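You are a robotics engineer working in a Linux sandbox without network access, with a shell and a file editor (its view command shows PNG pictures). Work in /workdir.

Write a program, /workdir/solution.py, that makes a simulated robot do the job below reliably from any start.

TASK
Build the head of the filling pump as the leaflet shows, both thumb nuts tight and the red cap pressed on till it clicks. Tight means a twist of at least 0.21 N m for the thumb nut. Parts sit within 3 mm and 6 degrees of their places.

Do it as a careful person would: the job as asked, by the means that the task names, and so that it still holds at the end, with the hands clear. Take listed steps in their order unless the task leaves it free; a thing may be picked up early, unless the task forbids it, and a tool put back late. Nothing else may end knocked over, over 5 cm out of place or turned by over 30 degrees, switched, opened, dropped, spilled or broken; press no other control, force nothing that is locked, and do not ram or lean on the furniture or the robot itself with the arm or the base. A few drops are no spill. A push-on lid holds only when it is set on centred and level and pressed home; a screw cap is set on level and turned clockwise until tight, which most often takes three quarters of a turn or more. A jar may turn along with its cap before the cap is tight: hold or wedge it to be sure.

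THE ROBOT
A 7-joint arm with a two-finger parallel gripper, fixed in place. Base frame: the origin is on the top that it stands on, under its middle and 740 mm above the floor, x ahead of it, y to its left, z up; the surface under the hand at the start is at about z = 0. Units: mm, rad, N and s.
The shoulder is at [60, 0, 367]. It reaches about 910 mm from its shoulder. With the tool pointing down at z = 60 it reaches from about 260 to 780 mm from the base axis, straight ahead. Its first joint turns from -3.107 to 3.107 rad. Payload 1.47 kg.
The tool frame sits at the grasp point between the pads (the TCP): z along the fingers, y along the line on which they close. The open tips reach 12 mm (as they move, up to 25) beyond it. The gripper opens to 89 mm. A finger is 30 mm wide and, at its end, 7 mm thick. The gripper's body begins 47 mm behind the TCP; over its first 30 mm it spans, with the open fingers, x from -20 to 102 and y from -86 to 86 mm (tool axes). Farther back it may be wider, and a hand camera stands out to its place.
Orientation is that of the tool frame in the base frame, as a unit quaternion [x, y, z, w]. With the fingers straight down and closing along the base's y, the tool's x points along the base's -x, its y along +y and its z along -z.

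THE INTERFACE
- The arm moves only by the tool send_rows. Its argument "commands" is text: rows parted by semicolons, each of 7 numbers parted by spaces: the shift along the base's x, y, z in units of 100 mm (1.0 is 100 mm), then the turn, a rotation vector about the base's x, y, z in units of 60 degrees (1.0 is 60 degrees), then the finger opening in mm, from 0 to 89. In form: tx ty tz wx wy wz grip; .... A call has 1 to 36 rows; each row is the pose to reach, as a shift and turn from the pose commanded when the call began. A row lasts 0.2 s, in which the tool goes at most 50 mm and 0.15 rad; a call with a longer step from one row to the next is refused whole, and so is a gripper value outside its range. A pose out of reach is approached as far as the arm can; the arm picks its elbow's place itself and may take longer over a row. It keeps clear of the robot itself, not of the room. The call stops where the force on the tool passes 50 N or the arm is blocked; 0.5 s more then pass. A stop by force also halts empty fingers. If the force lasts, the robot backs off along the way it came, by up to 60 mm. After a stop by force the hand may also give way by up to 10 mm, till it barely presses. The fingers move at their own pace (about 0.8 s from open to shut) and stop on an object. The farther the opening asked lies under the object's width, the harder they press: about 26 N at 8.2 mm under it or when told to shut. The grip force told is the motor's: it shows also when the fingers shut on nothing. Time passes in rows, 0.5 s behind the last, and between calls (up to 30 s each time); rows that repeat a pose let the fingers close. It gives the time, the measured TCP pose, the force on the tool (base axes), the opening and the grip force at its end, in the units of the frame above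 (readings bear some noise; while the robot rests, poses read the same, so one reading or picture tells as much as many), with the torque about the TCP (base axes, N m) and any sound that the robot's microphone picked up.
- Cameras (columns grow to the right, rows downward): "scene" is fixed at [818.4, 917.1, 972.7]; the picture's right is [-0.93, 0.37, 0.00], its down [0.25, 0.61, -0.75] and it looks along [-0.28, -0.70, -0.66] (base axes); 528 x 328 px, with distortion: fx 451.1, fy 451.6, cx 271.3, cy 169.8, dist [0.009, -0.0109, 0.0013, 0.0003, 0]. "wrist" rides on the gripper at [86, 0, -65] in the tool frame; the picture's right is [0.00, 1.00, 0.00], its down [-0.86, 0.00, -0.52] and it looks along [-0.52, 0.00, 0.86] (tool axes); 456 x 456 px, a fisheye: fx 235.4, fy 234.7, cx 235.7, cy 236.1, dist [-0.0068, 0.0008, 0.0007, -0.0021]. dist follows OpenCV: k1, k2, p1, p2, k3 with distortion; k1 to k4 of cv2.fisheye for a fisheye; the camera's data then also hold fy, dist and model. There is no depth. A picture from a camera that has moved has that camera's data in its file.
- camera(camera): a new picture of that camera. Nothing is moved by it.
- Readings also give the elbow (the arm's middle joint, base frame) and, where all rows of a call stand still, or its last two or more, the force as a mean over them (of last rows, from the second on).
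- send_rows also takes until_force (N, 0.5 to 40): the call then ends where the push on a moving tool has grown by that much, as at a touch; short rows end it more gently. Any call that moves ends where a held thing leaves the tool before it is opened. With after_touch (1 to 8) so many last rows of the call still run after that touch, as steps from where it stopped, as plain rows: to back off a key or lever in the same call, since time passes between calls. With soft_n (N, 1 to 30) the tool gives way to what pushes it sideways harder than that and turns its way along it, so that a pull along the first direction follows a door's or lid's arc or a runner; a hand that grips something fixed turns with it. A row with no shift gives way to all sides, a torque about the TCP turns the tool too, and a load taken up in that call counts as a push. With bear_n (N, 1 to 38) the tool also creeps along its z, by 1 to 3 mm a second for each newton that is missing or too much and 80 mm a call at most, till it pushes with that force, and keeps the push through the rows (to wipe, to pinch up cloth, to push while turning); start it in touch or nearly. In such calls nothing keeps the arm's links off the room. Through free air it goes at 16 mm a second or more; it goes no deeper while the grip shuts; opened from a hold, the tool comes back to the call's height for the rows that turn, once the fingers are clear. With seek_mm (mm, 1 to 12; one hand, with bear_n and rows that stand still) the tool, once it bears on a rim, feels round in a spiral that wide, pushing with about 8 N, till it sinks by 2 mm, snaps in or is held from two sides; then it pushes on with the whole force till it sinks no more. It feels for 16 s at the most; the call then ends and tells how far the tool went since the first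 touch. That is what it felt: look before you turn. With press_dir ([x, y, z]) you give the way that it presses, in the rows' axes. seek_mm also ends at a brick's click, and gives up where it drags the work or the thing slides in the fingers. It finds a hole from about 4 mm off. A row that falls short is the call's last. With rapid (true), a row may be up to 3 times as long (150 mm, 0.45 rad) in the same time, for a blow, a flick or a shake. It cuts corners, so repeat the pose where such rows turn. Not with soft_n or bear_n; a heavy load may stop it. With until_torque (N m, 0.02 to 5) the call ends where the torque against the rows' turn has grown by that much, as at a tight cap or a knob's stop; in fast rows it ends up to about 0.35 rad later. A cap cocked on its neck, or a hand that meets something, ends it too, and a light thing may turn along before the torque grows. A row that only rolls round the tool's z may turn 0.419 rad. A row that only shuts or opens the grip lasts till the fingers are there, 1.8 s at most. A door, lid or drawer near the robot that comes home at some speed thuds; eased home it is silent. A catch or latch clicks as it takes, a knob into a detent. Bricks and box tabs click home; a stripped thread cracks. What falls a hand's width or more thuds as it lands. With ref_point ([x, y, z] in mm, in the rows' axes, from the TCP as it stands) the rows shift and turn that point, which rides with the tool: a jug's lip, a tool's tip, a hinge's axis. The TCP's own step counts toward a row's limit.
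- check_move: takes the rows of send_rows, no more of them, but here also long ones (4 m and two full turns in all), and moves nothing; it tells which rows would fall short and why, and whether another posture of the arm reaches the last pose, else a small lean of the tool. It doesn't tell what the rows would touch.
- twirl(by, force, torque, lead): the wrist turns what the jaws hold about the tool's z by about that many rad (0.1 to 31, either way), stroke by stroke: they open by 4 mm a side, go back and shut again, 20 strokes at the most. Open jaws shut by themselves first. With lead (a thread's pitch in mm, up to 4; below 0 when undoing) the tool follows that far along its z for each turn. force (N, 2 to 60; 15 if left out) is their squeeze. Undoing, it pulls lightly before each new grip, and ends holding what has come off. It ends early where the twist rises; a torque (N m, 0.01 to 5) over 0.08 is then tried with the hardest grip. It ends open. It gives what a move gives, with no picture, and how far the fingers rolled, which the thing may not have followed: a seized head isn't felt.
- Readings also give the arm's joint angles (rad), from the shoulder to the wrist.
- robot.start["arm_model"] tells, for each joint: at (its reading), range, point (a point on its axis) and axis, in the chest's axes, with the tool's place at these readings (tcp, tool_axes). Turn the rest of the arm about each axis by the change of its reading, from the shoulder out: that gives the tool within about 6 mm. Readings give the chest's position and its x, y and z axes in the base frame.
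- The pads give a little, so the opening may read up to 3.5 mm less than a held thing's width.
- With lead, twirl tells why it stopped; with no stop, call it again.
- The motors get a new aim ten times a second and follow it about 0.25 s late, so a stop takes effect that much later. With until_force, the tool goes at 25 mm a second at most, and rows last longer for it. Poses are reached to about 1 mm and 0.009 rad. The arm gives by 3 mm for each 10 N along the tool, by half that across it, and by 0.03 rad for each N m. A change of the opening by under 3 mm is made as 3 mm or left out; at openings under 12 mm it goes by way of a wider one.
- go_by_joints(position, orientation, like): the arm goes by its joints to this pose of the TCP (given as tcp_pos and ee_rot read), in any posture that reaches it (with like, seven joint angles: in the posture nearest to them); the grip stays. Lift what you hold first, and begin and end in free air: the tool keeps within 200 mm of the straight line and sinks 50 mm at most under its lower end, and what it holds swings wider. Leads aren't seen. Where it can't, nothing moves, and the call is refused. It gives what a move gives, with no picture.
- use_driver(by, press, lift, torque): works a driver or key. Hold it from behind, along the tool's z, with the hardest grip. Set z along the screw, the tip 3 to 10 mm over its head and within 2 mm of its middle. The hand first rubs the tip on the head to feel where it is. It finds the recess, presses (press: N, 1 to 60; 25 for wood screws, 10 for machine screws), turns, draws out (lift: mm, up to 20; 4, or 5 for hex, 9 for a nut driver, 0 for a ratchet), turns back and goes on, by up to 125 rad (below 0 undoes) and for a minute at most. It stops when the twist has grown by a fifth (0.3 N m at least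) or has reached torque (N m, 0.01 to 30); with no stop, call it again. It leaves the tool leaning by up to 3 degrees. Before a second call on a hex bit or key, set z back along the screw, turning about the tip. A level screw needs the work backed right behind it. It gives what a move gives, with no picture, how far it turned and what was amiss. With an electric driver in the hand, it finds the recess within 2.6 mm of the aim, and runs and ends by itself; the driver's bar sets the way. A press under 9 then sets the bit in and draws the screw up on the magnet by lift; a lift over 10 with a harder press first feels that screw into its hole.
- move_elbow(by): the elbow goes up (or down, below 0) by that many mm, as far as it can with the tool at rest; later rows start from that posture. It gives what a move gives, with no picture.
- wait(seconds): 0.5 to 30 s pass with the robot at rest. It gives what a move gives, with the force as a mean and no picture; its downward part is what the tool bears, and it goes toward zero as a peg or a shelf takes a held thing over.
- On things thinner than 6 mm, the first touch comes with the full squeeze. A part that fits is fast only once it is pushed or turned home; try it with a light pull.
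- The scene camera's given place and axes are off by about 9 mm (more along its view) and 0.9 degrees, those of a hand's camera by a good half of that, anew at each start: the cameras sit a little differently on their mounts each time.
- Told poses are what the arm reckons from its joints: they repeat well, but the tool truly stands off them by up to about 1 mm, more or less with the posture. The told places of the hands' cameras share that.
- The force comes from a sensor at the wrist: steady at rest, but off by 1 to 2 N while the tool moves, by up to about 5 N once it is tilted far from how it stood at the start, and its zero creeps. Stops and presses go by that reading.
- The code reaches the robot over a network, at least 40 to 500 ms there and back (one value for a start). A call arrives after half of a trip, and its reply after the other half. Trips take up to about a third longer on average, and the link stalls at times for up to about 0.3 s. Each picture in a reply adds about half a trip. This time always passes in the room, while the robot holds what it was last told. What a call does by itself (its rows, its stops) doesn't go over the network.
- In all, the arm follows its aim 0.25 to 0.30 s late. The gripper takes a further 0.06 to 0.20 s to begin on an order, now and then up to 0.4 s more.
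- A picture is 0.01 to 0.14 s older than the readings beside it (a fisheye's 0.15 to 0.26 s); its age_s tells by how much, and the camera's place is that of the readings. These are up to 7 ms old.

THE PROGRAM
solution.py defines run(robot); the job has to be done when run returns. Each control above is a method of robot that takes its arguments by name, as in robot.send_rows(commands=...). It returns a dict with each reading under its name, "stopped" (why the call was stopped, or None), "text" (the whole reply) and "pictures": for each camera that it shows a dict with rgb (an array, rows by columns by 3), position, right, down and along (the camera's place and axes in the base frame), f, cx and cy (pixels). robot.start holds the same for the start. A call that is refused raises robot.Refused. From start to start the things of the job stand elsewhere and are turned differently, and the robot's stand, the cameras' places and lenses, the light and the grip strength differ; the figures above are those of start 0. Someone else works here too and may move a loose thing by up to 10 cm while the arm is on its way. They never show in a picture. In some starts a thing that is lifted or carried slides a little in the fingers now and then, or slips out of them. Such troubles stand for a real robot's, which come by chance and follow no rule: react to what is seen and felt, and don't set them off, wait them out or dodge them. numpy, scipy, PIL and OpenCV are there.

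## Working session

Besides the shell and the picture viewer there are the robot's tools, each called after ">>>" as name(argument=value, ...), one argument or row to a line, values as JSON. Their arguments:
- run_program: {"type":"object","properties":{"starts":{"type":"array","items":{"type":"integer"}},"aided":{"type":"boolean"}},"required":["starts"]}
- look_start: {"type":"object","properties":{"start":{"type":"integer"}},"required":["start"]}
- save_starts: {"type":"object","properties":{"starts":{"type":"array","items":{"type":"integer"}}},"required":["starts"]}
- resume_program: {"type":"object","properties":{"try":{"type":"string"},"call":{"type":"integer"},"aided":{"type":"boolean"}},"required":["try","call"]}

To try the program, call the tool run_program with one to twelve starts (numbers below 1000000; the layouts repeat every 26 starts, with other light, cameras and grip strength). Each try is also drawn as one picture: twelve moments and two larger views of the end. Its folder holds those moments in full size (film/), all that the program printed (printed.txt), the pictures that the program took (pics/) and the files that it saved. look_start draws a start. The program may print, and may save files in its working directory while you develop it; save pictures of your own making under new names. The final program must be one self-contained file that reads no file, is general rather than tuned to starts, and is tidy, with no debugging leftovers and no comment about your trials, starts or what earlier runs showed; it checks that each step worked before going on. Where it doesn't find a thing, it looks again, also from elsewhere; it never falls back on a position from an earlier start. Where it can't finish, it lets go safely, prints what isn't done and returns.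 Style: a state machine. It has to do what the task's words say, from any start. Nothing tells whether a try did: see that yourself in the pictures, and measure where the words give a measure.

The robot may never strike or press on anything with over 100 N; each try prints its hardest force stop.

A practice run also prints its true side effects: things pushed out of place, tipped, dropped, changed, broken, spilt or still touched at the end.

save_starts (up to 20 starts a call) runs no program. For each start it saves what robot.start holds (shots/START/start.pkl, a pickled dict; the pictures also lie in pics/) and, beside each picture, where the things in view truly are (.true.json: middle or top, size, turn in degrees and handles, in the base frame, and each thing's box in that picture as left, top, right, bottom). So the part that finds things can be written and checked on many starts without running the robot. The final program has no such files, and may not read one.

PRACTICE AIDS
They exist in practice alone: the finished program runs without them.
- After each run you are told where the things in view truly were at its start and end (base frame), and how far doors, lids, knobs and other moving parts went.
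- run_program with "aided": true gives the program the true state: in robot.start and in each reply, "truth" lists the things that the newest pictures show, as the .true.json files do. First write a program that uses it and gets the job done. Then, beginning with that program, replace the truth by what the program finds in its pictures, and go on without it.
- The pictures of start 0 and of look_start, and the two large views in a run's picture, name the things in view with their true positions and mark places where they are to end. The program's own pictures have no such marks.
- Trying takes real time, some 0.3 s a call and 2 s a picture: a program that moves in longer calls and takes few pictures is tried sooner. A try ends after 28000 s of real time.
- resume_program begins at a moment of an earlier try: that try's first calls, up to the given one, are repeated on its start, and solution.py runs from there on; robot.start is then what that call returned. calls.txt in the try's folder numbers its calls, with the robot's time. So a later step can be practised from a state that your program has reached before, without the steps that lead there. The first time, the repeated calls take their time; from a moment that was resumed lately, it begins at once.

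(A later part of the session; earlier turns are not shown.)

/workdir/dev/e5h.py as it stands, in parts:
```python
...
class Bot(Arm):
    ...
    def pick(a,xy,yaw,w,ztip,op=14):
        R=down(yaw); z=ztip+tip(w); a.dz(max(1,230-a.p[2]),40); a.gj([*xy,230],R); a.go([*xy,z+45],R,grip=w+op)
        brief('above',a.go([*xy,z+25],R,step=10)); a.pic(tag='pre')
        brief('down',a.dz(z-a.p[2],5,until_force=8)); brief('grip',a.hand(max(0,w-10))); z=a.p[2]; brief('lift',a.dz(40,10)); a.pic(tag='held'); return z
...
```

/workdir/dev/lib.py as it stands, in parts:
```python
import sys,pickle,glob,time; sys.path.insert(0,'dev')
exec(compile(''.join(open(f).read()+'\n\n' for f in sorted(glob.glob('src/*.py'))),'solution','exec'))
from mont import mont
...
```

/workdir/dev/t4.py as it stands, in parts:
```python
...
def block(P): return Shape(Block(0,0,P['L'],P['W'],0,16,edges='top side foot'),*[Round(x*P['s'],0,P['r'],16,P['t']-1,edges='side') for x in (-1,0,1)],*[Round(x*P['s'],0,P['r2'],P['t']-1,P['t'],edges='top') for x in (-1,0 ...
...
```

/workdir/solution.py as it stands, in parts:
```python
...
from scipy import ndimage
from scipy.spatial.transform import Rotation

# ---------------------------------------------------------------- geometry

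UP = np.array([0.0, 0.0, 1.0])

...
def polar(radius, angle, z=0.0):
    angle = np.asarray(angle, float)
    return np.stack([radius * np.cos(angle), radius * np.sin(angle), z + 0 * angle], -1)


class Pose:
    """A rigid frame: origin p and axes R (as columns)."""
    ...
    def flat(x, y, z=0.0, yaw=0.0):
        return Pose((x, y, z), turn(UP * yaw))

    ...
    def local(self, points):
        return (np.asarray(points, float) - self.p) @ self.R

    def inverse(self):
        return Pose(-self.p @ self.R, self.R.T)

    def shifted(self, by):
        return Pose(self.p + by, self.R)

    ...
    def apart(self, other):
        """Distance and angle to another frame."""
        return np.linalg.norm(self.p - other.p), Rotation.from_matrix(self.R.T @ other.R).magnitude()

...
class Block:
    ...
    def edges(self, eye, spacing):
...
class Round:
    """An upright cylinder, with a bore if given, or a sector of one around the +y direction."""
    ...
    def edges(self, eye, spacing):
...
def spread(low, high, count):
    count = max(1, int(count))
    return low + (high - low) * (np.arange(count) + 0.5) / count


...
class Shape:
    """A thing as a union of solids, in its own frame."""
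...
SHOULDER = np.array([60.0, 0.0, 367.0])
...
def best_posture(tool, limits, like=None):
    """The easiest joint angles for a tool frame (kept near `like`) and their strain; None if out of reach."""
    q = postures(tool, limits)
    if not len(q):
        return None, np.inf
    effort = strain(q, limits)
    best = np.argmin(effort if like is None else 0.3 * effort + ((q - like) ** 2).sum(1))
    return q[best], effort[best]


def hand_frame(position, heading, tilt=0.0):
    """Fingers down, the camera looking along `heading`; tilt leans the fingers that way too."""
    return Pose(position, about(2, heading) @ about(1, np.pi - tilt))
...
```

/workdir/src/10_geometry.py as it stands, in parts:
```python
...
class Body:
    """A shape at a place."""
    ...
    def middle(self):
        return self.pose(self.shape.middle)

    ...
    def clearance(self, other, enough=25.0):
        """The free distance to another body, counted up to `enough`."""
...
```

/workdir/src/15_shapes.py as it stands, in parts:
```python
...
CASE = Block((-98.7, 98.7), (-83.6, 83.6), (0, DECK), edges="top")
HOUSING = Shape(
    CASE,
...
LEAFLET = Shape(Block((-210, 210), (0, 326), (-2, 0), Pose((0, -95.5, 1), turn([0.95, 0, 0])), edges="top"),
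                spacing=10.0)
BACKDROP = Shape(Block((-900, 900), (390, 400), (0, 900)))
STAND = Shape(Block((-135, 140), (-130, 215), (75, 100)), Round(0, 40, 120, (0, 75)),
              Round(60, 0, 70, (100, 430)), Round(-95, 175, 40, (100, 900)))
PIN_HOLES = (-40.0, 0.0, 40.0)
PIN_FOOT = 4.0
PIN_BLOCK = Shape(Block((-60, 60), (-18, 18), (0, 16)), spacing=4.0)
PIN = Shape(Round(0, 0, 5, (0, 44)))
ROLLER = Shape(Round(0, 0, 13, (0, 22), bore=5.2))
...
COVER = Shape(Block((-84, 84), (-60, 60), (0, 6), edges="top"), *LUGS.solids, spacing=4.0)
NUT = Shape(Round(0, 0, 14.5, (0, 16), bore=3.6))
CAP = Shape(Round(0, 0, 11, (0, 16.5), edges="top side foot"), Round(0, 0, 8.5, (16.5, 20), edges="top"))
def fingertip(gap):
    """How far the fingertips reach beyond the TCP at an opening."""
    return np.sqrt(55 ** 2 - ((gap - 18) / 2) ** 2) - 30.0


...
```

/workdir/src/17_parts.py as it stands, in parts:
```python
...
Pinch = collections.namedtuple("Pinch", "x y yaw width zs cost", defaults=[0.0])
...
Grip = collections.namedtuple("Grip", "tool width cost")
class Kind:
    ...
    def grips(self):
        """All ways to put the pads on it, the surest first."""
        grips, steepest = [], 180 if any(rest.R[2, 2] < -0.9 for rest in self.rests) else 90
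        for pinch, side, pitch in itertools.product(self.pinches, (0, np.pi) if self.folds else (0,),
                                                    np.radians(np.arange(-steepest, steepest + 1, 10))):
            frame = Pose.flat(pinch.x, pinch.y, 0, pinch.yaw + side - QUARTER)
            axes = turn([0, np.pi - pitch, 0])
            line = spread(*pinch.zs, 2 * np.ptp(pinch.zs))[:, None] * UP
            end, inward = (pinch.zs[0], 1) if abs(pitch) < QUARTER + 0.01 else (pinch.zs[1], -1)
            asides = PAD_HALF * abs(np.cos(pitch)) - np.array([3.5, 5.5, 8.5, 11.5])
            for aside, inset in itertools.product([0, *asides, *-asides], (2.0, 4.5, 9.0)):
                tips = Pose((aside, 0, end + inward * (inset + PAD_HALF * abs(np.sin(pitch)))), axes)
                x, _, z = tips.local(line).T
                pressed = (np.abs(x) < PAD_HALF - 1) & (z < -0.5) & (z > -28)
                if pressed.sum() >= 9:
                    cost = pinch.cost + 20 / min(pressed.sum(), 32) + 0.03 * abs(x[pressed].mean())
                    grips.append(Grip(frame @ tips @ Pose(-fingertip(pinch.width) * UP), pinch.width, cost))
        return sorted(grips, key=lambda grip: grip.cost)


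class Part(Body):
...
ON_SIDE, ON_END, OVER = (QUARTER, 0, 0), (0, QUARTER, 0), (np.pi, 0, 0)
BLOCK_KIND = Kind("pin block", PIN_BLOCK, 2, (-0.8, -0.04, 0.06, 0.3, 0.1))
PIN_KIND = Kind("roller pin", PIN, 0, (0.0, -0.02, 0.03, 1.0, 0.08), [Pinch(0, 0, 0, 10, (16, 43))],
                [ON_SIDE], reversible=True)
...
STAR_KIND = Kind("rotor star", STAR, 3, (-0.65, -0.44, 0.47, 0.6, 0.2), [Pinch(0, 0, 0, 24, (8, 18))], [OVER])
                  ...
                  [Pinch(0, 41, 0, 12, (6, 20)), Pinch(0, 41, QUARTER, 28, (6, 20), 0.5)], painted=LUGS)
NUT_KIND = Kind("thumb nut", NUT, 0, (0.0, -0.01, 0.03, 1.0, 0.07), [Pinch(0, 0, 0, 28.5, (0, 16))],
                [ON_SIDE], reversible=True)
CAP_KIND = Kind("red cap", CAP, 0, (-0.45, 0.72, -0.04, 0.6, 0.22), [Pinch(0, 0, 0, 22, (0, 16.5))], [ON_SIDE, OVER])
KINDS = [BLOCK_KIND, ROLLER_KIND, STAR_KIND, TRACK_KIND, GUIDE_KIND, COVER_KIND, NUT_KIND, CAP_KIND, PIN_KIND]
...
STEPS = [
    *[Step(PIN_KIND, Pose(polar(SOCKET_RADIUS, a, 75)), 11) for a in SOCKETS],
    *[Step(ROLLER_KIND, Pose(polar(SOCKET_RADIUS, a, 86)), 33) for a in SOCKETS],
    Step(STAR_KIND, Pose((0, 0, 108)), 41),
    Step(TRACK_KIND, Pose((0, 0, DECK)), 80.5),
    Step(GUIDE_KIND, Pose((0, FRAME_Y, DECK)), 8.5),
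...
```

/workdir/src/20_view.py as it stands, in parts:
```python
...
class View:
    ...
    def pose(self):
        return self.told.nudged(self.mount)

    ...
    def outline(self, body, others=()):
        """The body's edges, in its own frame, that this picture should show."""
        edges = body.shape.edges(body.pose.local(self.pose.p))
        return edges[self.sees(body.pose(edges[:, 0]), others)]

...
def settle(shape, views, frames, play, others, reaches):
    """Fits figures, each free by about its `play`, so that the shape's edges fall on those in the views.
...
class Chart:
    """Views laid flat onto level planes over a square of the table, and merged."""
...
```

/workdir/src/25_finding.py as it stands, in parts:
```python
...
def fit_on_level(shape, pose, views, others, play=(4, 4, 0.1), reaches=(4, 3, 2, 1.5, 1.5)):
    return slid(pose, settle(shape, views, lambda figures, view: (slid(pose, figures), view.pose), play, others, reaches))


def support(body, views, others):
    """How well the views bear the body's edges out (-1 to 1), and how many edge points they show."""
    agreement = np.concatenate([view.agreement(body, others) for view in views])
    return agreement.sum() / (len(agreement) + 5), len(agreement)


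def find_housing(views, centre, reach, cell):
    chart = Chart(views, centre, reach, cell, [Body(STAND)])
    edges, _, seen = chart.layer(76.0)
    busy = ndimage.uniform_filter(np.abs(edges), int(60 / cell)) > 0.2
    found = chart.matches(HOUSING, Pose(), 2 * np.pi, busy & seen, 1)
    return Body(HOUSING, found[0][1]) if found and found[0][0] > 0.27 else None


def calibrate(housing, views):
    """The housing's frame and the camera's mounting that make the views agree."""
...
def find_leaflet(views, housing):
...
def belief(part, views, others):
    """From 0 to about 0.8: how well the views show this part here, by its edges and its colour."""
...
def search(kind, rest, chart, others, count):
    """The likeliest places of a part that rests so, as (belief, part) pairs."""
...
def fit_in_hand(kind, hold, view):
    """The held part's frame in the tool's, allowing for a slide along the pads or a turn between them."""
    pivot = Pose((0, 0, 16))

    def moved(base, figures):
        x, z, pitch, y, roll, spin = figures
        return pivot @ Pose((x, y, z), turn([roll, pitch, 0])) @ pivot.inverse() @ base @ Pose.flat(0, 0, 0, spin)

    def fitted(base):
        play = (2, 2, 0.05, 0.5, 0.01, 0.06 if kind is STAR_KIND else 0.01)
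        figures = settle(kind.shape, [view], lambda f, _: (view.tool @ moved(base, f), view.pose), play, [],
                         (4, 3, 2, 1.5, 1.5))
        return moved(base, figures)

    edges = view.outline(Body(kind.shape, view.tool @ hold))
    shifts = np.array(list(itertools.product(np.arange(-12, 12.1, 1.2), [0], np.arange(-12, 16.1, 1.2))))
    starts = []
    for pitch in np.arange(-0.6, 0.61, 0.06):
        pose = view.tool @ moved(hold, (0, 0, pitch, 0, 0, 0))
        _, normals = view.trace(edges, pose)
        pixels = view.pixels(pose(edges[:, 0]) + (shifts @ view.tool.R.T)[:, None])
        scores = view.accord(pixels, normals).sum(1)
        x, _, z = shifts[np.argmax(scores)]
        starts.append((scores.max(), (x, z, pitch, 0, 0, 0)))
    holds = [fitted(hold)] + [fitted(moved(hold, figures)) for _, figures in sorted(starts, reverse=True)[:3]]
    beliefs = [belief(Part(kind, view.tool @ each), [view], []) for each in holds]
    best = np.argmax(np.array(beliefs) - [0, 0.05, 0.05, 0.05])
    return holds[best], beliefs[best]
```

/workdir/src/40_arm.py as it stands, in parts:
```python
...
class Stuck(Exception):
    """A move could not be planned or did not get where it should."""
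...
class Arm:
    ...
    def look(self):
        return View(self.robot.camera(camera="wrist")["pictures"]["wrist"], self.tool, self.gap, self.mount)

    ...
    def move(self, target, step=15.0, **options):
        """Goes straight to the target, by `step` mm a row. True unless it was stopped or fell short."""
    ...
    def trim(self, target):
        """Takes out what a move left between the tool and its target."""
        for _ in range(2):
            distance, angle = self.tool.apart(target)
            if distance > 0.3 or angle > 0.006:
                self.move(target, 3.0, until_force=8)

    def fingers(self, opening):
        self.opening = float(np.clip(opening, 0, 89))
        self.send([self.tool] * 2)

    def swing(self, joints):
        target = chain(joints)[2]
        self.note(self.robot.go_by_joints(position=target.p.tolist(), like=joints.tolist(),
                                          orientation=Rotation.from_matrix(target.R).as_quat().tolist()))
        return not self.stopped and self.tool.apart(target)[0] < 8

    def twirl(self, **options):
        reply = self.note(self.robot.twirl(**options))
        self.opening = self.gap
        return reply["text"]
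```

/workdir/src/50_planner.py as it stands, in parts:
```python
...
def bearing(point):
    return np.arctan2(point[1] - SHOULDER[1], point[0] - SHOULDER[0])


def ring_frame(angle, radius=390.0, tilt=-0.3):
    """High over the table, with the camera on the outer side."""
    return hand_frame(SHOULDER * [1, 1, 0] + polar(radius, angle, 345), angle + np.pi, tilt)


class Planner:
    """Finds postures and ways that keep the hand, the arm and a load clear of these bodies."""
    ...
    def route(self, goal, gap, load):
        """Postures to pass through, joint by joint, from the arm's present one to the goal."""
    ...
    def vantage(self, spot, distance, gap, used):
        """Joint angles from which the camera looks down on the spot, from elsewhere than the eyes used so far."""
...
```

View /workdir/v/a.png

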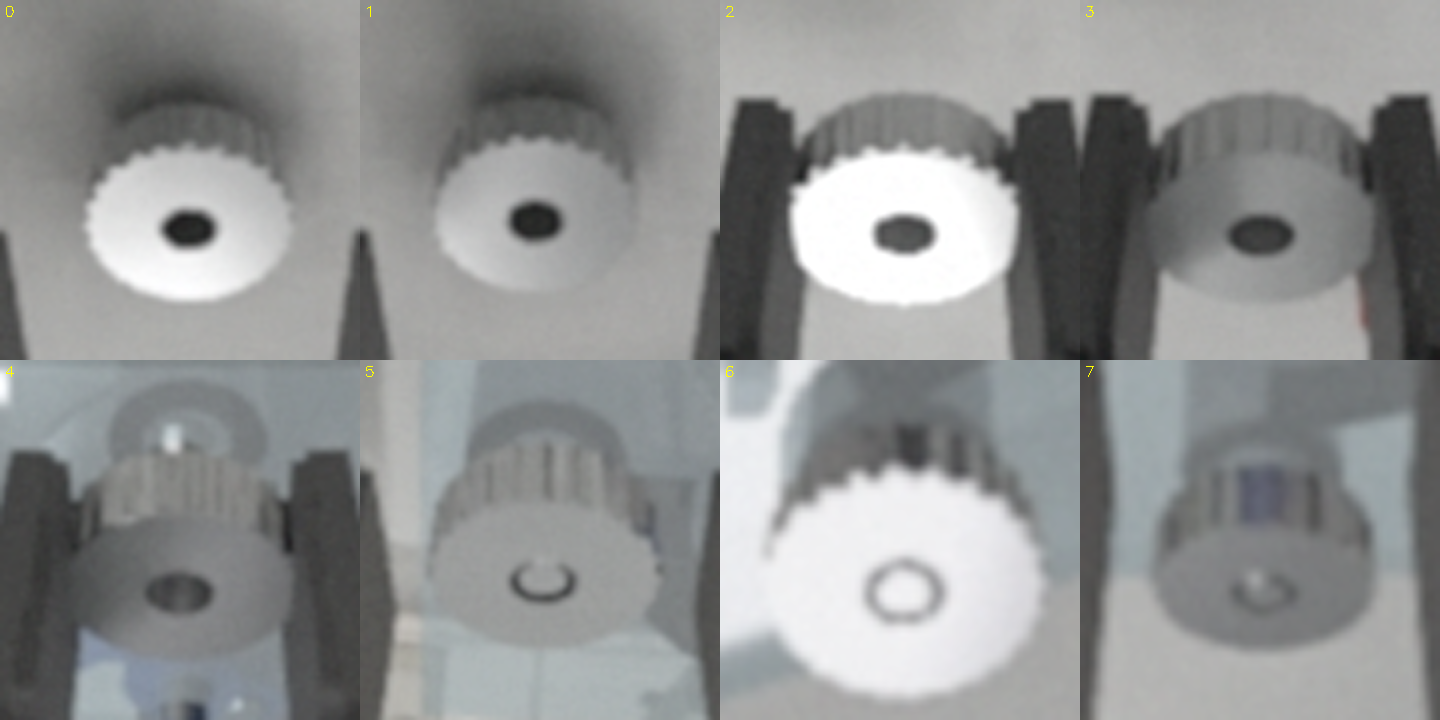

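```bash
cd /workdir; python - <<'E'
s=open('src/15_shapes.py').read()
s=s.replace('PIN = Shape(Round(0, 0, 5, (0, 44)))','PIN = Shape(Round(0, 0, 5, (1, 43)), Round(0, 0, 4, (0, 44), edges="top foot"), spacing=2.0)')
s=s.replace('NUT = Shape(Round(0, 0, 14.5, (0, 16), bore=3.6))','NUT = Shape(Round(0, 0, 14.5, (6, 16), bore=3.6), Round(0, 0, 8, (0, 6), bore=3.6, edges="side foot"))')
open('src/15_shapes.py','w').write(s)
s=open('src/17_parts.py').read()
s=s.replace('''[Pinch(0, 0, 0, 28.5, (0, 16))],
                [ON_SIDE], reversible=True)''','''[Pinch(0, 0, 0, 28.5, (6, 16))], [OVER])''')
s=s.replace('(2.0, 4.5, 9.0)','(-2.0, 2.0, 4.5, 9.0)')
s=s.replace('[Pinch(0, 0, 0, 10, (16, 43))]','[Pinch(0, 0, 0, 10, (18, 43))]')
open('src/17_parts.py','w').write(s)
s=open('src/25_finding.py').read()
s=s.replace('''    def fitted(base):
        play = (2, 2, 0.05, 0.5, 0.01, 0.06 if kind is STAR_KIND else 0.01)
        figures = settle(kind.shape, [view], lambda f, _: (view.tool @ moved(base, f), view.pose), play, [],
                         (4, 3, 2, 1.5, 1.5))
''','''    def fitted(base, play=(2, 2, 0.05)):
        figures = settle(kind.shape, [view], lambda f, _: (view.tool @ moved(base, f), view.pose),
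                         (*play, 0.3, 0.005, 0.03), [], (4, 3, 2, 1.5, 1.5))
''')
s=s.replace('holds = [fitted(hold)] +','holds = [fitted(hold, (1, 0.15, 0.004))] +')
s=s.replace('[0, 0.05, 0.05, 0.05]','[0, 0.15, 0.15, 0.15]')
open('src/25_finding.py','w').write(s)
E
cat > src/60_assembly.py <<'E'
# ---------------------------------------------------------------- the job

FOUND = 0.33
GONE = 0.22
ARRIVAL = 180.0
NUT_TORQUE = 0.3
NUT_PITCH = 1.25
PATIENCE = 12


class Table:
    """What is known to stand where."""

    def __init__(self):
        self.housing = None
        self.fixed, self.loose, self.fitted = [Body(STAND)], [], []
        self.hints, self.pins_in_block = [], len(PIN_HOLES)

    def bodies(self, *but):
        return [body for body in self.fixed + self.loose + self.fitted if body not in but]

    def of_kind(self, kind):
        return [part for part in self.loose if part.kind is kind]

    def missing(self, kind):
        needed = 1 if kind is BLOCK_KIND else sum(step.kind is kind for step in STEPS[len(self.fitted):])
        if kind is PIN_KIND and not self.of_kind(BLOCK_KIND):
            needed -= self.pins_in_block
        return needed - len(self.of_kind(kind))

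    def pins_of(self, block):
        return [pin for pin in self.of_kind(PIN_KIND) if block.kind is BLOCK_KIND and block.distance(pin.middle) < 12]

    def in_block(self, part):
        return any(part in self.pins_of(block) for block in self.of_kind(BLOCK_KIND))

    def add(self, part, views):
        self.loose.append(part)
        self.hints = [(kind, spot) for kind, spot in self.hints if kind is not part.kind or self.missing(kind)]
        if part.kind is BLOCK_KIND:
            pins = [Part(PIN_KIND, part.pose @ Pose((x, 0, PIN_FOOT))) for x in PIN_HOLES]
            self.loose += sorted(pins, key=lambda pin: -support(pin, views, [part])[0])[:self.pins_in_block]

    def forget(self, part):
        self.loose = [other for other in self.loose if other is not part and other not in self.pins_of(part)]
        self.hints.insert(0, (part.kind, part.middle))

    def shift(self, part, pose):
        for moved in self.pins_of(part) + [part]:
            moved.pose = pose @ part.pose.inverse() @ moved.pose

    def take_stock(self, views, centre, reach, cell, tumbled):
        """Adds the missing parts that the views show around the centre."""
        chart, found = Chart(views, centre, reach, cell, self.fixed), []
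        for kind in KINDS:
            for rest in kind.rests[:None if tumbled else 1] if self.missing(kind) > 0 else []:
                found += search(kind, Pose(R=self.housing.pose.R) @ rest, chart, self.bodies(), self.missing(kind) + 4)
        for certainty, part in sorted(found, key=lambda pair: -pair[0]):
            if self.missing(part.kind) > 0 and all(part.clearance(body, 1.0) > -2.5 for body in self.bodies()):
                if certainty > FOUND:
                    self.add(part, views)
                elif certainty > GONE and len(views) > 1:
                    self.hints.append((part.kind, part.middle))

    def follow(self, part, view):
        """Fits a loose part to a near view anew. False if it is not there, None if the view cannot tell."""
        if self.in_block(part):
            part = self.of_kind(BLOCK_KIND)[0]
        others = self.bodies(part)
        whole = len(part.shape.edges(part.pose.local(view.pose.p)))
        if np.linalg.norm(view.pose.p - part.middle) > 380 or len(view.outline(part, others)) < 0.4 * whole:
            return None
        there = Part(part.kind, fit_on_level(part.shape, part.pose, [view], others, reaches=(6, 4, 3, 2, 1.5, 1.5)))
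        if belief(there, [view], others) < GONE:
            self.forget(part)
            return False
        self.shift(part, there.pose)
        return True

    def review(self, view):
        """Follows all loose parts in a view, and looks for those that have left their places. True if none has."""
        gone = [part for part in list(self.loose)
                if part in self.loose and not self.in_block(part) and self.follow(part, view) is False]
        for part in gone:
            self.take_stock([view], part.middle, 160, 1.5, False)
        return not gone

    def free_spots(self, part):
        """Open places on the table, among the things that stand on it and within easy reach."""
        bodies = self.bodies(part)
        corners = [body.middle[:2] for body in self.loose] + list(self.housing.pose(CASE_CORNERS)[:, :2])
        hull = cv2.convexHull(np.array(corners, np.float32))
        spots = np.array([SHOULDER * [1, 1, 0] + polar(radius, angle)
                          for radius in range(300, 601, 25) for angle in np.arange(-1.7, 1.7, 0.06)])
        spots = spots[[cv2.pointPolygonTest(hull, spot[:2].tolist(), False) > 0 for spot in spots]]
        room = np.min([body.distance(spots + z * UP) for body in bodies for z in (10, 80)], axis=0)
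        merit = np.minimum(room - part.shape.radius, 110) - 0.06 * np.linalg.norm(spots - part.middle, axis=1)
        return spots[[i for i in np.argsort(-merit) if room[i] > part.shape.radius + 15][:12:6]]


class Assembly:
    """The state machine: each state does one thing, checks it, and returns the next state."""

    def __init__(self, robot):
        self.arm, self.table, self.refused = Arm(robot), Table(), robot.Refused
        self.views = [self.arm.first_view]
        self.part = self.plan = self.hold = self.goal = None
        self.way_back, self.avoid, self.setbacks, self.undone = [], [], 0, []

    def run(self):
        state = self.survey
        while state:
            try:
                state = state()
            except (Stuck, self.refused) as trouble:
                state = None if state == self.give_up else self.setback(str(trouble), self.recover)
        left = self.undone + [f"{step.kind.name} not fitted" for step in STEPS[len(self.table.fitted):]]
        print("Not done: " + "; ".join(left) if left else "The pump head is built.")

    # Helpers of the states

    @property
    def step(self):
        return STEPS[len(self.table.fitted)]

    def setback(self, reason, state):
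        print("Setback:", reason)
        self.setbacks += 1
        return state if self.setbacks <= PATIENCE else self.give_up

    def planner(self):
        return Planner(self.arm, self.table.bodies())

    def holding(self):
        return self.hold is not None and self.arm.gap > self.plan.grip.width - 4.5

    def travel(self, joints):
        """Goes to a posture through free air. False if the held part is lost on the way."""
        if joints is None:
            raise Stuck("out of reach")
        load = self.hold and Body(self.part.shape, self.hold)
        for stop in self.planner().route(joints, self.arm.gap, load):
            arrived = self.arm.swing(stop)
            if load and not self.holding():
                return False
            if not arrived:
                raise Stuck("the arm stopped on its way: " + self.arm.stopped)
        return True

    def look_from(self, tool):
        self.travel(best_posture(tool, self.arm.limits)[0])
        return self.arm.look()

    def back_out(self):
        """Leaves by the way the hand came."""
        while self.way_back:
            frame = self.way_back.pop(0)
            if frame.p[2] > self.arm.tool.p[2] - 3:
                self.arm.move(frame, 10.0, **({"until_force": 10} if self.way_back else {}))

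    def descend(self, way):
        """Goes in along a way, gently. False if something is in it."""
        self.way_back = [way[-1]]
        for frame in way[:0:-1]:
            if not self.arm.move(frame, 5.0, until_force=6):
                return False
            self.way_back.insert(0, frame)
        return self.arm.move(way[0], 5.0, until_force=6) or self.arm.tool.apart(way[0])[0] < 2

    def goals(self, part):
        """Where a part may be brought, best first: its seat, else a free spot on which it lies better."""
        seat = self.table.housing.pose @ self.step.seat
        yield [seat @ alike for alike in part.kind.alike], ARRIVAL - seat.p[2], self.insert
        for rest in part.kind.rests[:2]:
            yield ([Pose.flat(*spot, yaw) @ rest @ alike for spot in self.table.free_spots(part)
                    for yaw in spread(0, 2 * np.pi, 12) for alike in part.kind.alike[::len(part.kind.spins)]],
                   LIFT, self.set_down)

    def check_hold(self):
        self.hold, _ = fit_in_hand(self.part.kind, self.hold, self.arm.look())

    def aim(self, height):
        """The tool's frame that has the held part this high over its goal."""
        return (self.goal @ self.hold.inverse()).shifted(height * UP)

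    def height(self):
        return (self.arm.tool @ self.hold).p[2] - self.goal.p[2]

    def let_go(self, rise):
        self.hold = None
        self.arm.fingers(self.plan.grip.width + RELEASE_ROOM)
        self.way_back = [self.arm.tool.shifted(rise * UP)]
        self.back_out()

    # The states

    def survey(self):
        side = -1 if bearing(self.arm.tool.p) > 0 else 1
        for angles, tilt in (([-80, -40, 0, 40, 80], -0.3), ([60, 20, -20, -60], -0.1)):
            self.views += [self.look_from(ring_frame(side * angle, tilt=tilt)) for angle in np.radians(angles)]
            self.table.housing = find_housing(self.views, (300, 0), 560, 4.0)
            if self.table.housing:
                return self.measure
        return self.give_up

    def measure(self):
        table, housing = self.table, self.table.housing
        leaflet = find_leaflet(self.views, housing)
        table.fixed = [Body(STAND), housing, Body(BACKDROP, housing.pose)] + ([leaflet] if leaflet else [])
        near = [self.look_from(hand_frame(housing.pose.p + z * UP, bearing(housing.pose.p) + heading))
                for heading, z in zip(spread(0, 2 * np.pi, 4), (225, 255, 225, 255))]
        housing.pose, self.arm.mount[:] = calibrate(housing, near)
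        if min(support(housing, [view], [])[0] for view in near) < 0.4:
            return self.setback("the housing is not clearly seen", self.survey)
        self.views += near
        if leaflet:
            leaflet.pose = fit_on_level(LEAFLET, leaflet.pose, self.views, [housing])
        table.take_stock(self.views, (250, 0), 800, 2.0, False)
        return self.choose

    def choose(self):
        if len(self.table.fitted) == len(STEPS):
            return self.finish
        parts = self.table.of_kind(self.step.kind)
        if not parts:
            return self.seek
        parts.sort(key=lambda part: -min(part.clearance(body, 60.0) for body in self.table.bodies(part)))
        planner = self.planner()
        for goals, part in zip(zip(*[self.goals(part) for part in parts]), itertools.repeat(parts)):
            for (places, rise, _), part in zip(goals, parts):
                self.plan = places and planner.plan(part, places, rise, self.avoid)
                if self.plan:
                    self.part, part.pose = part, self.plan.pick.way[0] @ self.plan.grip.tool.inverse()
                    return self.approach
        self.table.forget(parts[0])
        self.avoid = []
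        return self.setback(f"no way to take the {self.step.kind.name}", self.seek)

    def outlooks(self, kind):
        """Postures to look for a part from: at the hints from several sides, then all round."""
        for spot in [spot for hinted, spot in self.table.hints if hinted is kind][:3]:
            used = []
            for distance in (290, 330):
                yield self.planner().vantage(spot * [1, 1, 0], distance, 89, used), spot, 220
                used.append(self.arm.tool(self.arm.camera.p))
        for tilt, radius, angles in ((0.0, 380, range(-120, 121, 30)), (-0.7, 620, range(100, -101, -25))):
            for angle in np.radians(angles):
                yield (best_posture(ring_frame(angle, tilt=tilt), self.arm.limits)[0],
                       SHOULDER + polar(radius, angle), 300)

    def seek(self):
        kind = self.step.kind
        sought = BLOCK_KIND if kind is PIN_KIND and self.table.pins_in_block else kind
        self.arm.fingers(89)
        for joints, spot, reach in self.outlooks(sought):
            try:
                self.travel(joints)
            except (Stuck, self.refused):
                continue
            view = self.arm.look()
            self.table.review(view)
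            self.table.take_stock([view], spot, reach, 1.5, True)
            if self.table.of_kind(kind):
                return self.choose
        print(f"The {kind.name} is nowhere to be seen.")
        return self.give_up

    def approach(self):
        part, plan, planned = self.part, self.plan, self.part.pose
        self.arm.fingers(plan.grip.width + PICK_ROOM)
        self.avoid.append(plan.pick.way[0])
        self.travel(plan.pick.joints)
        self.avoid.pop()
        steady = self.table.review(self.arm.look())
        distance, angle = part.pose.apart(planned)
        if not steady or distance > 3 or angle > 0.06:
            return self.setback("things are not where they were", self.choose)
        if self.descend([part.pose @ planned.inverse() @ frame for frame in plan.pick.way]):
            return self.grasp
        reason = self.arm.stopped
        self.back_out()
        self.avoid.append(plan.pick.way[0])
        self.table.forget(self.table.of_kind(BLOCK_KIND)[0] if self.table.in_block(part) else part)
        return self.setback("the hand did not get to the part: " + reason, self.choose)

    def grasp(self):
        part, grip = self.part, self.plan.grip
        if self.table.follow(part, self.arm.look()) is False:
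            self.back_out()
            return self.setback(f"the {part.kind.name} has gone", self.choose)
        self.arm.trim(part.pose @ grip.tool)
        self.arm.fingers(grip.width - 10)
        self.table.pins_in_block -= self.table.in_block(part)
        if not -4 < self.arm.gap - grip.width < 2.5:
            self.arm.fingers(grip.width + PICK_ROOM)
            self.back_out()
            self.table.forget(part)
            return self.setback(f"the fingers missed the {part.kind.name}", self.choose)
        self.table.loose.remove(part)
        self.hold = self.arm.tool.inverse() @ part.pose
        self.way_back = [frame.shifted(self.arm.tool.p - self.plan.pick.way[0].p) for frame in self.plan.pick.way[1:]]
        self.back_out()
        return self.carry

    def carry(self):
        if not self.holding():
            return self.lose
        self.check_hold()
        grip = Grip(self.hold.inverse(), self.plan.grip.width, 0)
        for places, rise, state in self.goals(self.part):
            put = self.planner().put(grip, places, rise)
            if put:
                self.goal = put.way[0] @ self.hold
                return state if self.travel(put.joints) else self.lose
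        raise Stuck(f"nowhere to put the {self.part.kind.name}")

    def insert(self):
        step = self.step
        for attempt in range(4):
            self.arm.move(self.aim(step.rim + 10), 10.0)
            if self.holding():
                self.check_hold()
                self.arm.move(self.aim(step.rim + 3), 3.0, until_force=6)
                self.arm.trim(self.aim(step.rim + 3))
            for depth, pace in ((step.rim - 4, 1.2), (step.rest + 3, 2.5), (step.rest, 1.2)) * 3:
                if self.holding() and self.height() > max(depth, step.rest) + 0.8:
                    self.arm.move(self.arm.tool.shifted((max(depth, step.rest) - self.height()) * UP), pace,
                                  until_force=6, soft_n=2)
                    if self.height() > depth + 3 and self.holding():
                        continue
            if not self.holding():
                return self.lose
            if self.height() < step.rest + 2:
                return self.press if step.kind is CAP_KIND else self.release
            self.arm.move(self.arm.tool.shifted((step.rim + 10 - self.height()) * UP), 5.0)
        return self.setback(f"the {step.kind.name} does not go in", self.recover)

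    def press(self):
        self.arm.move(self.arm.tool.shifted((-self.height() - 12) * UP), 1.2, until_force=30)
        self.clicked = bool(self.arm.heard)
        return self.release

    def release(self):
        self.part.pose = self.goal
        self.let_go(max(50, ARRIVAL - self.arm.tool((0, 0, 25))[2]))
        return self.verify

    def verify(self):
        self.arm.look()
        kind = self.step.kind
        if kind is NUT_KIND:
            return self.tighten
        self.table.fitted.append(self.part)
        self.setbacks, self.avoid = 0, []
        return self.choose

    def tighten(self):
        step, grip = self.step, Grip(hand_frame((0, 0, 4 + fingertip(28.5)), 0), 28.5 + 6, 0)
        seat = self.table.housing.pose @ step.seat
        put = self.planner().put(grip, [seat @ spin for spin in step.kind.spins], 50)
        self.arm.fingers(28.5 + PICK_ROOM)
        self.travel(put.joints)
        start = put.way[0].shifted(step.rest * UP)
        self.descend([start, put.way[-1]])
        self.arm.trim(start)
        for _ in range(5):
            if "torque asked" in self.arm.twirl(by=31, lead=NUT_PITCH, torque=NUT_TORQUE):
                break
        self.way_back = [self.arm.tool.shifted(50 * UP)]
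        self.back_out()
        self.arm.look()
        self.table.fitted.append(self.part)
        self.setbacks, self.avoid = 0, []
        return self.choose

    def set_down(self):
        self.check_hold()
        self.arm.move(self.aim(8), 5.0, until_force=6)
        if not self.holding():
            return self.lose
        self.arm.move(self.aim(-1), 1.0, until_force=3)
        self.part.pose = self.goal
        self.let_go(LIFT)
        self.table.loose.append(self.part)
        return self.setback(f"the {self.part.kind.name} needs another grip", self.choose)

    def lose(self):
        self.table.hints.insert(0, (self.part.kind, (self.arm.tool @ self.hold).p))
        self.hold = None
        self.way_back = [self.arm.tool.shifted(max(0, 200 - self.arm.tool.p[2]) * UP)]
        self.back_out()
        return self.setback(f"the {self.part.kind.name} slipped out", self.seek)

    def recover(self):
        self.back_out()
        if not self.table.housing:
            return self.survey
        return self.carry if self.hold else self.choose

    def finish(self):
        self.arm.move(self.arm.tool.shifted(60 * UP))
        self.arm.look()
        return None

    def give_up(self):
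        return None


def run(robot):
    Assembly(robot).run()
E
sed -i 's/^HOUSING = Shape(/CASE_CORNERS = np.array([(x, y, 0) for x in (-100, 100) for y in (-85, 85)])\nHOUSING = Shape(/' src/15_shapes.py
cat > dev/hook.py <<'E'


# ===== DEV HOOK
import pickle as _pk, time as _tm, traceback as _tb
_LOG=[]; _OUT=[]; _S={'a':None,'state':'','t':0,'calls':0}
def _p(*a):
    _OUT.append('%3d %4.0f '%(_S['calls'],_S['t'])+' '.join(str(x) for x in a))
print=_p
def _f(v,n=1): return '['+' '.join('%.*f'%(n,x) for x in np.ravel(v))+']'
def _pp(P): return (P.p.copy(),P.R.copy()) if P is not None else None
class _R:
    def __init__(s,r): s.r=r; s.start=r.start; s.Refused=r.Refused
    def __getattr__(s,n):
        def call(**k):
            _S['calls']+=1
            try: rep=getattr(s.r,n)(**k)
            except s.r.Refused as e:
                _p('  REFUSED',n,str(e)[:300]); raise
            _S['t']=rep.get('time_s',_S['t']); a=_S['a']
            if n=='camera':
                p=dict(rep['pictures']['wrist']); p.update(tcp=a.arm.tool.p.tolist(),quat=Rotation.from_matrix(a.arm.tool.R).as_quat().tolist(),gap=a.arm.gap,truth=rep.get('truth'),
                    note=dict(state=_S['state'],mount=a.arm.mount.copy(),hold=_pp(a.hold),goal=_pp(a.goal),kind=a.part and a.part.kind.name,part=a.part and _pp(a.part.pose),housing=a.table.housing and _pp(a.table.housing.pose),
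                    fixed=[_pp(b.pose) for b in a.table.fixed],loose=[(b.kind.name,_pp(b.pose)) for b in a.table.loose],fitted=[(b.kind.name,_pp(b.pose)) for b in a.table.fitted],call=_S['calls']))
                _LOG.append(p); _p('  pic',len(_LOG)-1)
            else:
                opt={x:y for x,y in k.items() if x not in('commands','position','orientation','like')}
                short='approached as far' in rep['text']
                if rep['stopped'] or rep.get('heard') or short or n=='twirl' or 'soft_n' in k or 'bear_n' in k:
                    _p('  ',n,opt,_f(rep['tcp_pos']),'F',_f(rep['ft_force']),'gap',rep['finger_gap'],rep['finger_force'],(rep['stopped'] or '')[:130],rep.get('heard') or '','SHORT' if short else '',rep.get('fingers rolled',''))
                if n=='go_by_joints':
                    d=np.abs(np.array(rep['joint angles'])-k['like']).max()
                    if d>0.15: _p('   posture off',_f(k['like'],2),_f(rep['joint angles'],2))
            return rep
        return call
def _wrap(name):
    f=getattr(Assembly,name)
    def g(self):
        _S['state']=name; t0=_tm.process_time()
        _p('==',name,len(self.table.fitted),'tcp',_f(self.arm.tool.p,0))
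        if name=='approach':
            pl=self.plan; w=pl.pick.way
            _p('  ',self.part.kind.name,_f(self.part.middle),'cost %.2f tilt %.0f'%(pl.cost,np.degrees(np.pi-w[0].lean)),'tips',_f(pl.grip.tool((0,0,fingertip(pl.grip.width)))),'w',pl.grip.width,'ways',len(w),'q',_f(pl.pick.joints,2))
        if name in('release','press') and self.hold:
            P=self.arm.tool@self.hold; _p('   ended off goal (housing axes)',self.part.kind.name,_f(self.table.housing.pose.R.T@(P.p-self.goal.p),2),'ang %.1f'%np.degrees(P.apart(self.goal)[1]),'toolx',_f(self.table.housing.pose.R.T@self.arm.tool.R[:,0]))
        r=f(self)
        if name=='measure': _p('   housing',_f(self.table.housing.pose.p,2),'%.2f'%np.degrees(self.table.housing.pose.yaw),'mount',_f(self.arm.mount[:3],2),_f(self.arm.mount[3:]*1000)); _p('   loose',[(p.kind.name,_f(p.middle[:2],0)) for p in self.table.loose])
        if _tm.process_time()-t0>8: _p('   cpu %.0f'%(_tm.process_time()-t0))
        return r
    setattr(Assembly,name,g)
for _n in _STATES: _wrap(_n)
_fih=fit_in_hand
def fit_in_hand(kind,hold,view,*a):
    r=_fih(kind,hold,view,*a); h=r[0]; m=kind.shape.middle
    tr=[t for t in (_LOG[-1]['truth'] or []) if np.linalg.norm(np.array(t['centre'])-view.tool(h(m)))<25]
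    _p('   hold d',_f(h(m)-hold(m),2),_f(np.degrees(Rotation.from_matrix(h.R@hold.R.T).as_rotvec())),'b %.2f'%r[1],*[('true-est',_f(view.tool.local(t['centre'])-h(m)),'tilt',t['tilt']) for t in tr[:1]])
    return r
_fol=Table.follow
def _follow(self,part,view):
    b=part.pose; r=_fol(self,part,view)
    if r is False or part is _S['a'].part: _p('   follow',part.kind.name,r,_f(part.pose.p-b.p),'b %.2f'%belief(part,[view],self.bodies(part)))
    return r
Table.follow=_follow
_add=Table.add
def _add2(self,part,views):
    _p('   add',part.kind.name,_f(part.middle,0),'zaxis',_f(part.pose.R[:,2]),'b %.2f'%belief(part,views,self.bodies())); _add(self,part,views)
Table.add=_add2
def run(robot):
    import builtins
    t0=_tm.time()
    try:
        a=Assembly(_R(robot)); _S['a']=a; a.run()
    except Exception:
        _p('CRASH',_tb.format_exc())
    finally:
        _pk.dump(_LOG,open('log.pkl','wb')); open('trace.txt','w').write('\n'.join(_OUT)+'\n')
        sb=[l[18:70] for l in _OUT if 'Setback' in l]
        builtins.print(_OUT[-1][-300:],'| real %.0f cpu %.0f'%(_tm.time()-t0,_tm.process_time()),'| setbacks',len(sb))
E
cat > dev/build.py <<'E'
import glob,sys,re
s='\n\n'.join(open(f).read() for f in sorted(glob.glob('src/*.py')))
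s=s.replace('Rotation\n\n\n\n','Rotation\n\n')
if 'dev' in sys.argv:
    body=s[s.index('    # The states'):]
    states=[n for n in re.findall(r'    def (\w+)\(self\):',body)]
    s+='\n_STATES=%r\n'%states+open('dev/hook.py').read()
    for a in sys.argv[2:]: s+=open(a).read()
open('solution.py','w').write(s)
compile(s,'solution.py','exec'); print(len(s.splitlines()),'lines')
E
python dev/build.py dev
```

```text
1487 lines
```

>>> run_program(
  starts=[46,33],
  aided=true,
)

```text
start 46: the program ran to its end; ended at 905 s after 709 calls; force stops 0; side effects: pump pin is still touched; picture: runs/012_start46/film.png
truly, at the start (base frame, mm): roller pin middle [311.0, 304.0, 26.0], turned -83.0 degrees; pump roller middle [507.0, 247.0, 11.0], turned 44.0 degrees; roller pin middle [316.0, 264.0, 26.0], turned -83.0 degrees; pump roller middle [390.0, 432.0, 11.0], turned -107.0 degrees; roller pin middle [321.0, 224.0, 26.0], turned -83.0 degrees; pump roller middle [245.0, 360.0, 11.0], turned -50.0 degrees; rotor star middle [321.0, 532.0, 9.0], turned -62.0 degrees; curved track middle [242.0, -129.0, 29.0], turned -76.0 degrees; tube guide middle [424.0, 180.0, 21.0], turned -152.0 degrees; pump cover middle [425.0, -198.0, 10.0], turned 75.0 degrees; thumb nut middle [385.0, -420.0, 8.0], turned -85.0 degrees; thumb nut middle [541.0, -347.0, 8.0], turned 25.0 degrees; shaft cap middle [462.0, -338.0, 10.0], turned 11.0 degrees; leaflet middle [644.0, 50.0, 133.0], turned -90.0 degrees
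truly, at the end (base frame, mm): roller pin middle [311.0, 303.0, 26.0], turned -82.0 degrees; pump roller middle [507.0, 247.0, 11.0], turned 44.0 degrees; roller pin middle [366.0, 20.0, 123.0], turned 131.0 degrees; pump roller middle [390.0, 432.0, 11.0], turned -107.0 degrees; roller pin middle [316.0, 50.0, 92.0], turned -131.0 degrees; pump roller middle [245.0, 360.0, 11.0], turned -50.0 degrees; rotor star middle [321.0, 532.0, 9.0], turned -62.0 degrees; curved track middle [242.0, -129.0, 29.0], turned -76.0 degrees; tube guide middle [424.0, 180.0, 21.0], turned -152.0 degrees; pump cover middle [425.0, -198.0, 10.0], turned 75.0 degrees; thumb nut middle [385.0, -420.0, 8.0], turned -85.0 degrees; shaft cap middle [462.0, -338.0, 10.0], turned 11.0 degrees; leaflet middle [644.0, 50.0, 133.0], turned -90.0 degrees; pin block middle [317.0, 264.0, 8.0], turned -82.0 degrees
709  905 Not done: roller pin not fitted; roller pin not fitted; roller not fitted; roller not fitted; roller not fitted; rotor star not fitted; curved track not fitted; tube guide not fitted; cover not fitted; thumb nut not fitted; thumb nut not fitted; red cap not fitted | real 1090 cpu 59 | setbacks 13

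start 33: the program ran to its end; ended at 1104 s after 413 calls; force stops 0; side effects: none; picture: runs/012_start33/film.png
truly, at the start (base frame, mm): roller pin middle [380.0, 398.0, 26.0], turned -83.0 degrees; pump roller middle [478.0, 278.0, 11.0], turned 84.0 degrees; roller pin middle [385.0, 358.0, 26.0], turned -83.0 degrees; pump roller middle [522.0, 467.0, 11.0], turned -67.0 degrees; roller pin middle [390.0, 318.0, 26.0], turned -83.0 degrees; pump roller middle [484.0, 172.0, 11.0], turned -37.0 degrees; rotor star middle [483.0, 362.0, 9.0], turned -34.0 degrees; curved track middle [327.0, -77.0, 29.0], turned -99.0 degrees; tube guide middle [308.0, 653.0, 21.0], turned -50.0 degrees; pump cover middle [550.0, -189.0, 10.0], turned -76.0 degrees; thumb nut middle [221.0, 183.0, 8.0], turned -165.0 degrees; thumb nut middle [464.0, 65.0, 8.0], turned -85.0 degrees; shaft cap middle [428.0, -261.0, 10.0], turned 98.0 degrees; leaflet middle [654.0, 156.0, 133.0], turned -88.0 degrees
truly, at the end (base frame, mm): roller pin middle [368.0, 172.0, 97.0], turned -75.0 degrees; pump roller middle [368.0, 127.0, 97.0], turned -7.0 degrees; roller pin middle [368.0, 127.0, 97.0], turned -15.0 degrees; pump roller middle [329.0, 150.0, 97.0], turned -111.0 degrees; pump roller middle [368.0, 172.0, 97.0], turned -25.0 degrees; rotor star middle [349.0, 150.0, 117.0], turned -90.0 degrees; curved track middle [377.0, 151.0, 99.0], turned -90.0 degrees; tube guide middle [291.0, 150.0, 91.0], turned -90.0 degrees; pump cover middle [355.0, 149.0, 138.0], turned 90.0 degrees; thumb nut middle [355.0, 216.0, 142.0], turned 45.0 degrees; thumb nut middle [355.0, 84.0, 142.0], turned -107.0 degrees; shaft cap middle [355.0, 150.0, 146.0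], turned 147.0 degrees; pin block middle [385.0, 357.0, 8.0], turned -83.0 degrees; leaflet middle [654.0, 156.0, 133.0], turned -88.0 degrees
413 1103 The pump head is built. | real 1310 cpu 115 | setbacks 2
```

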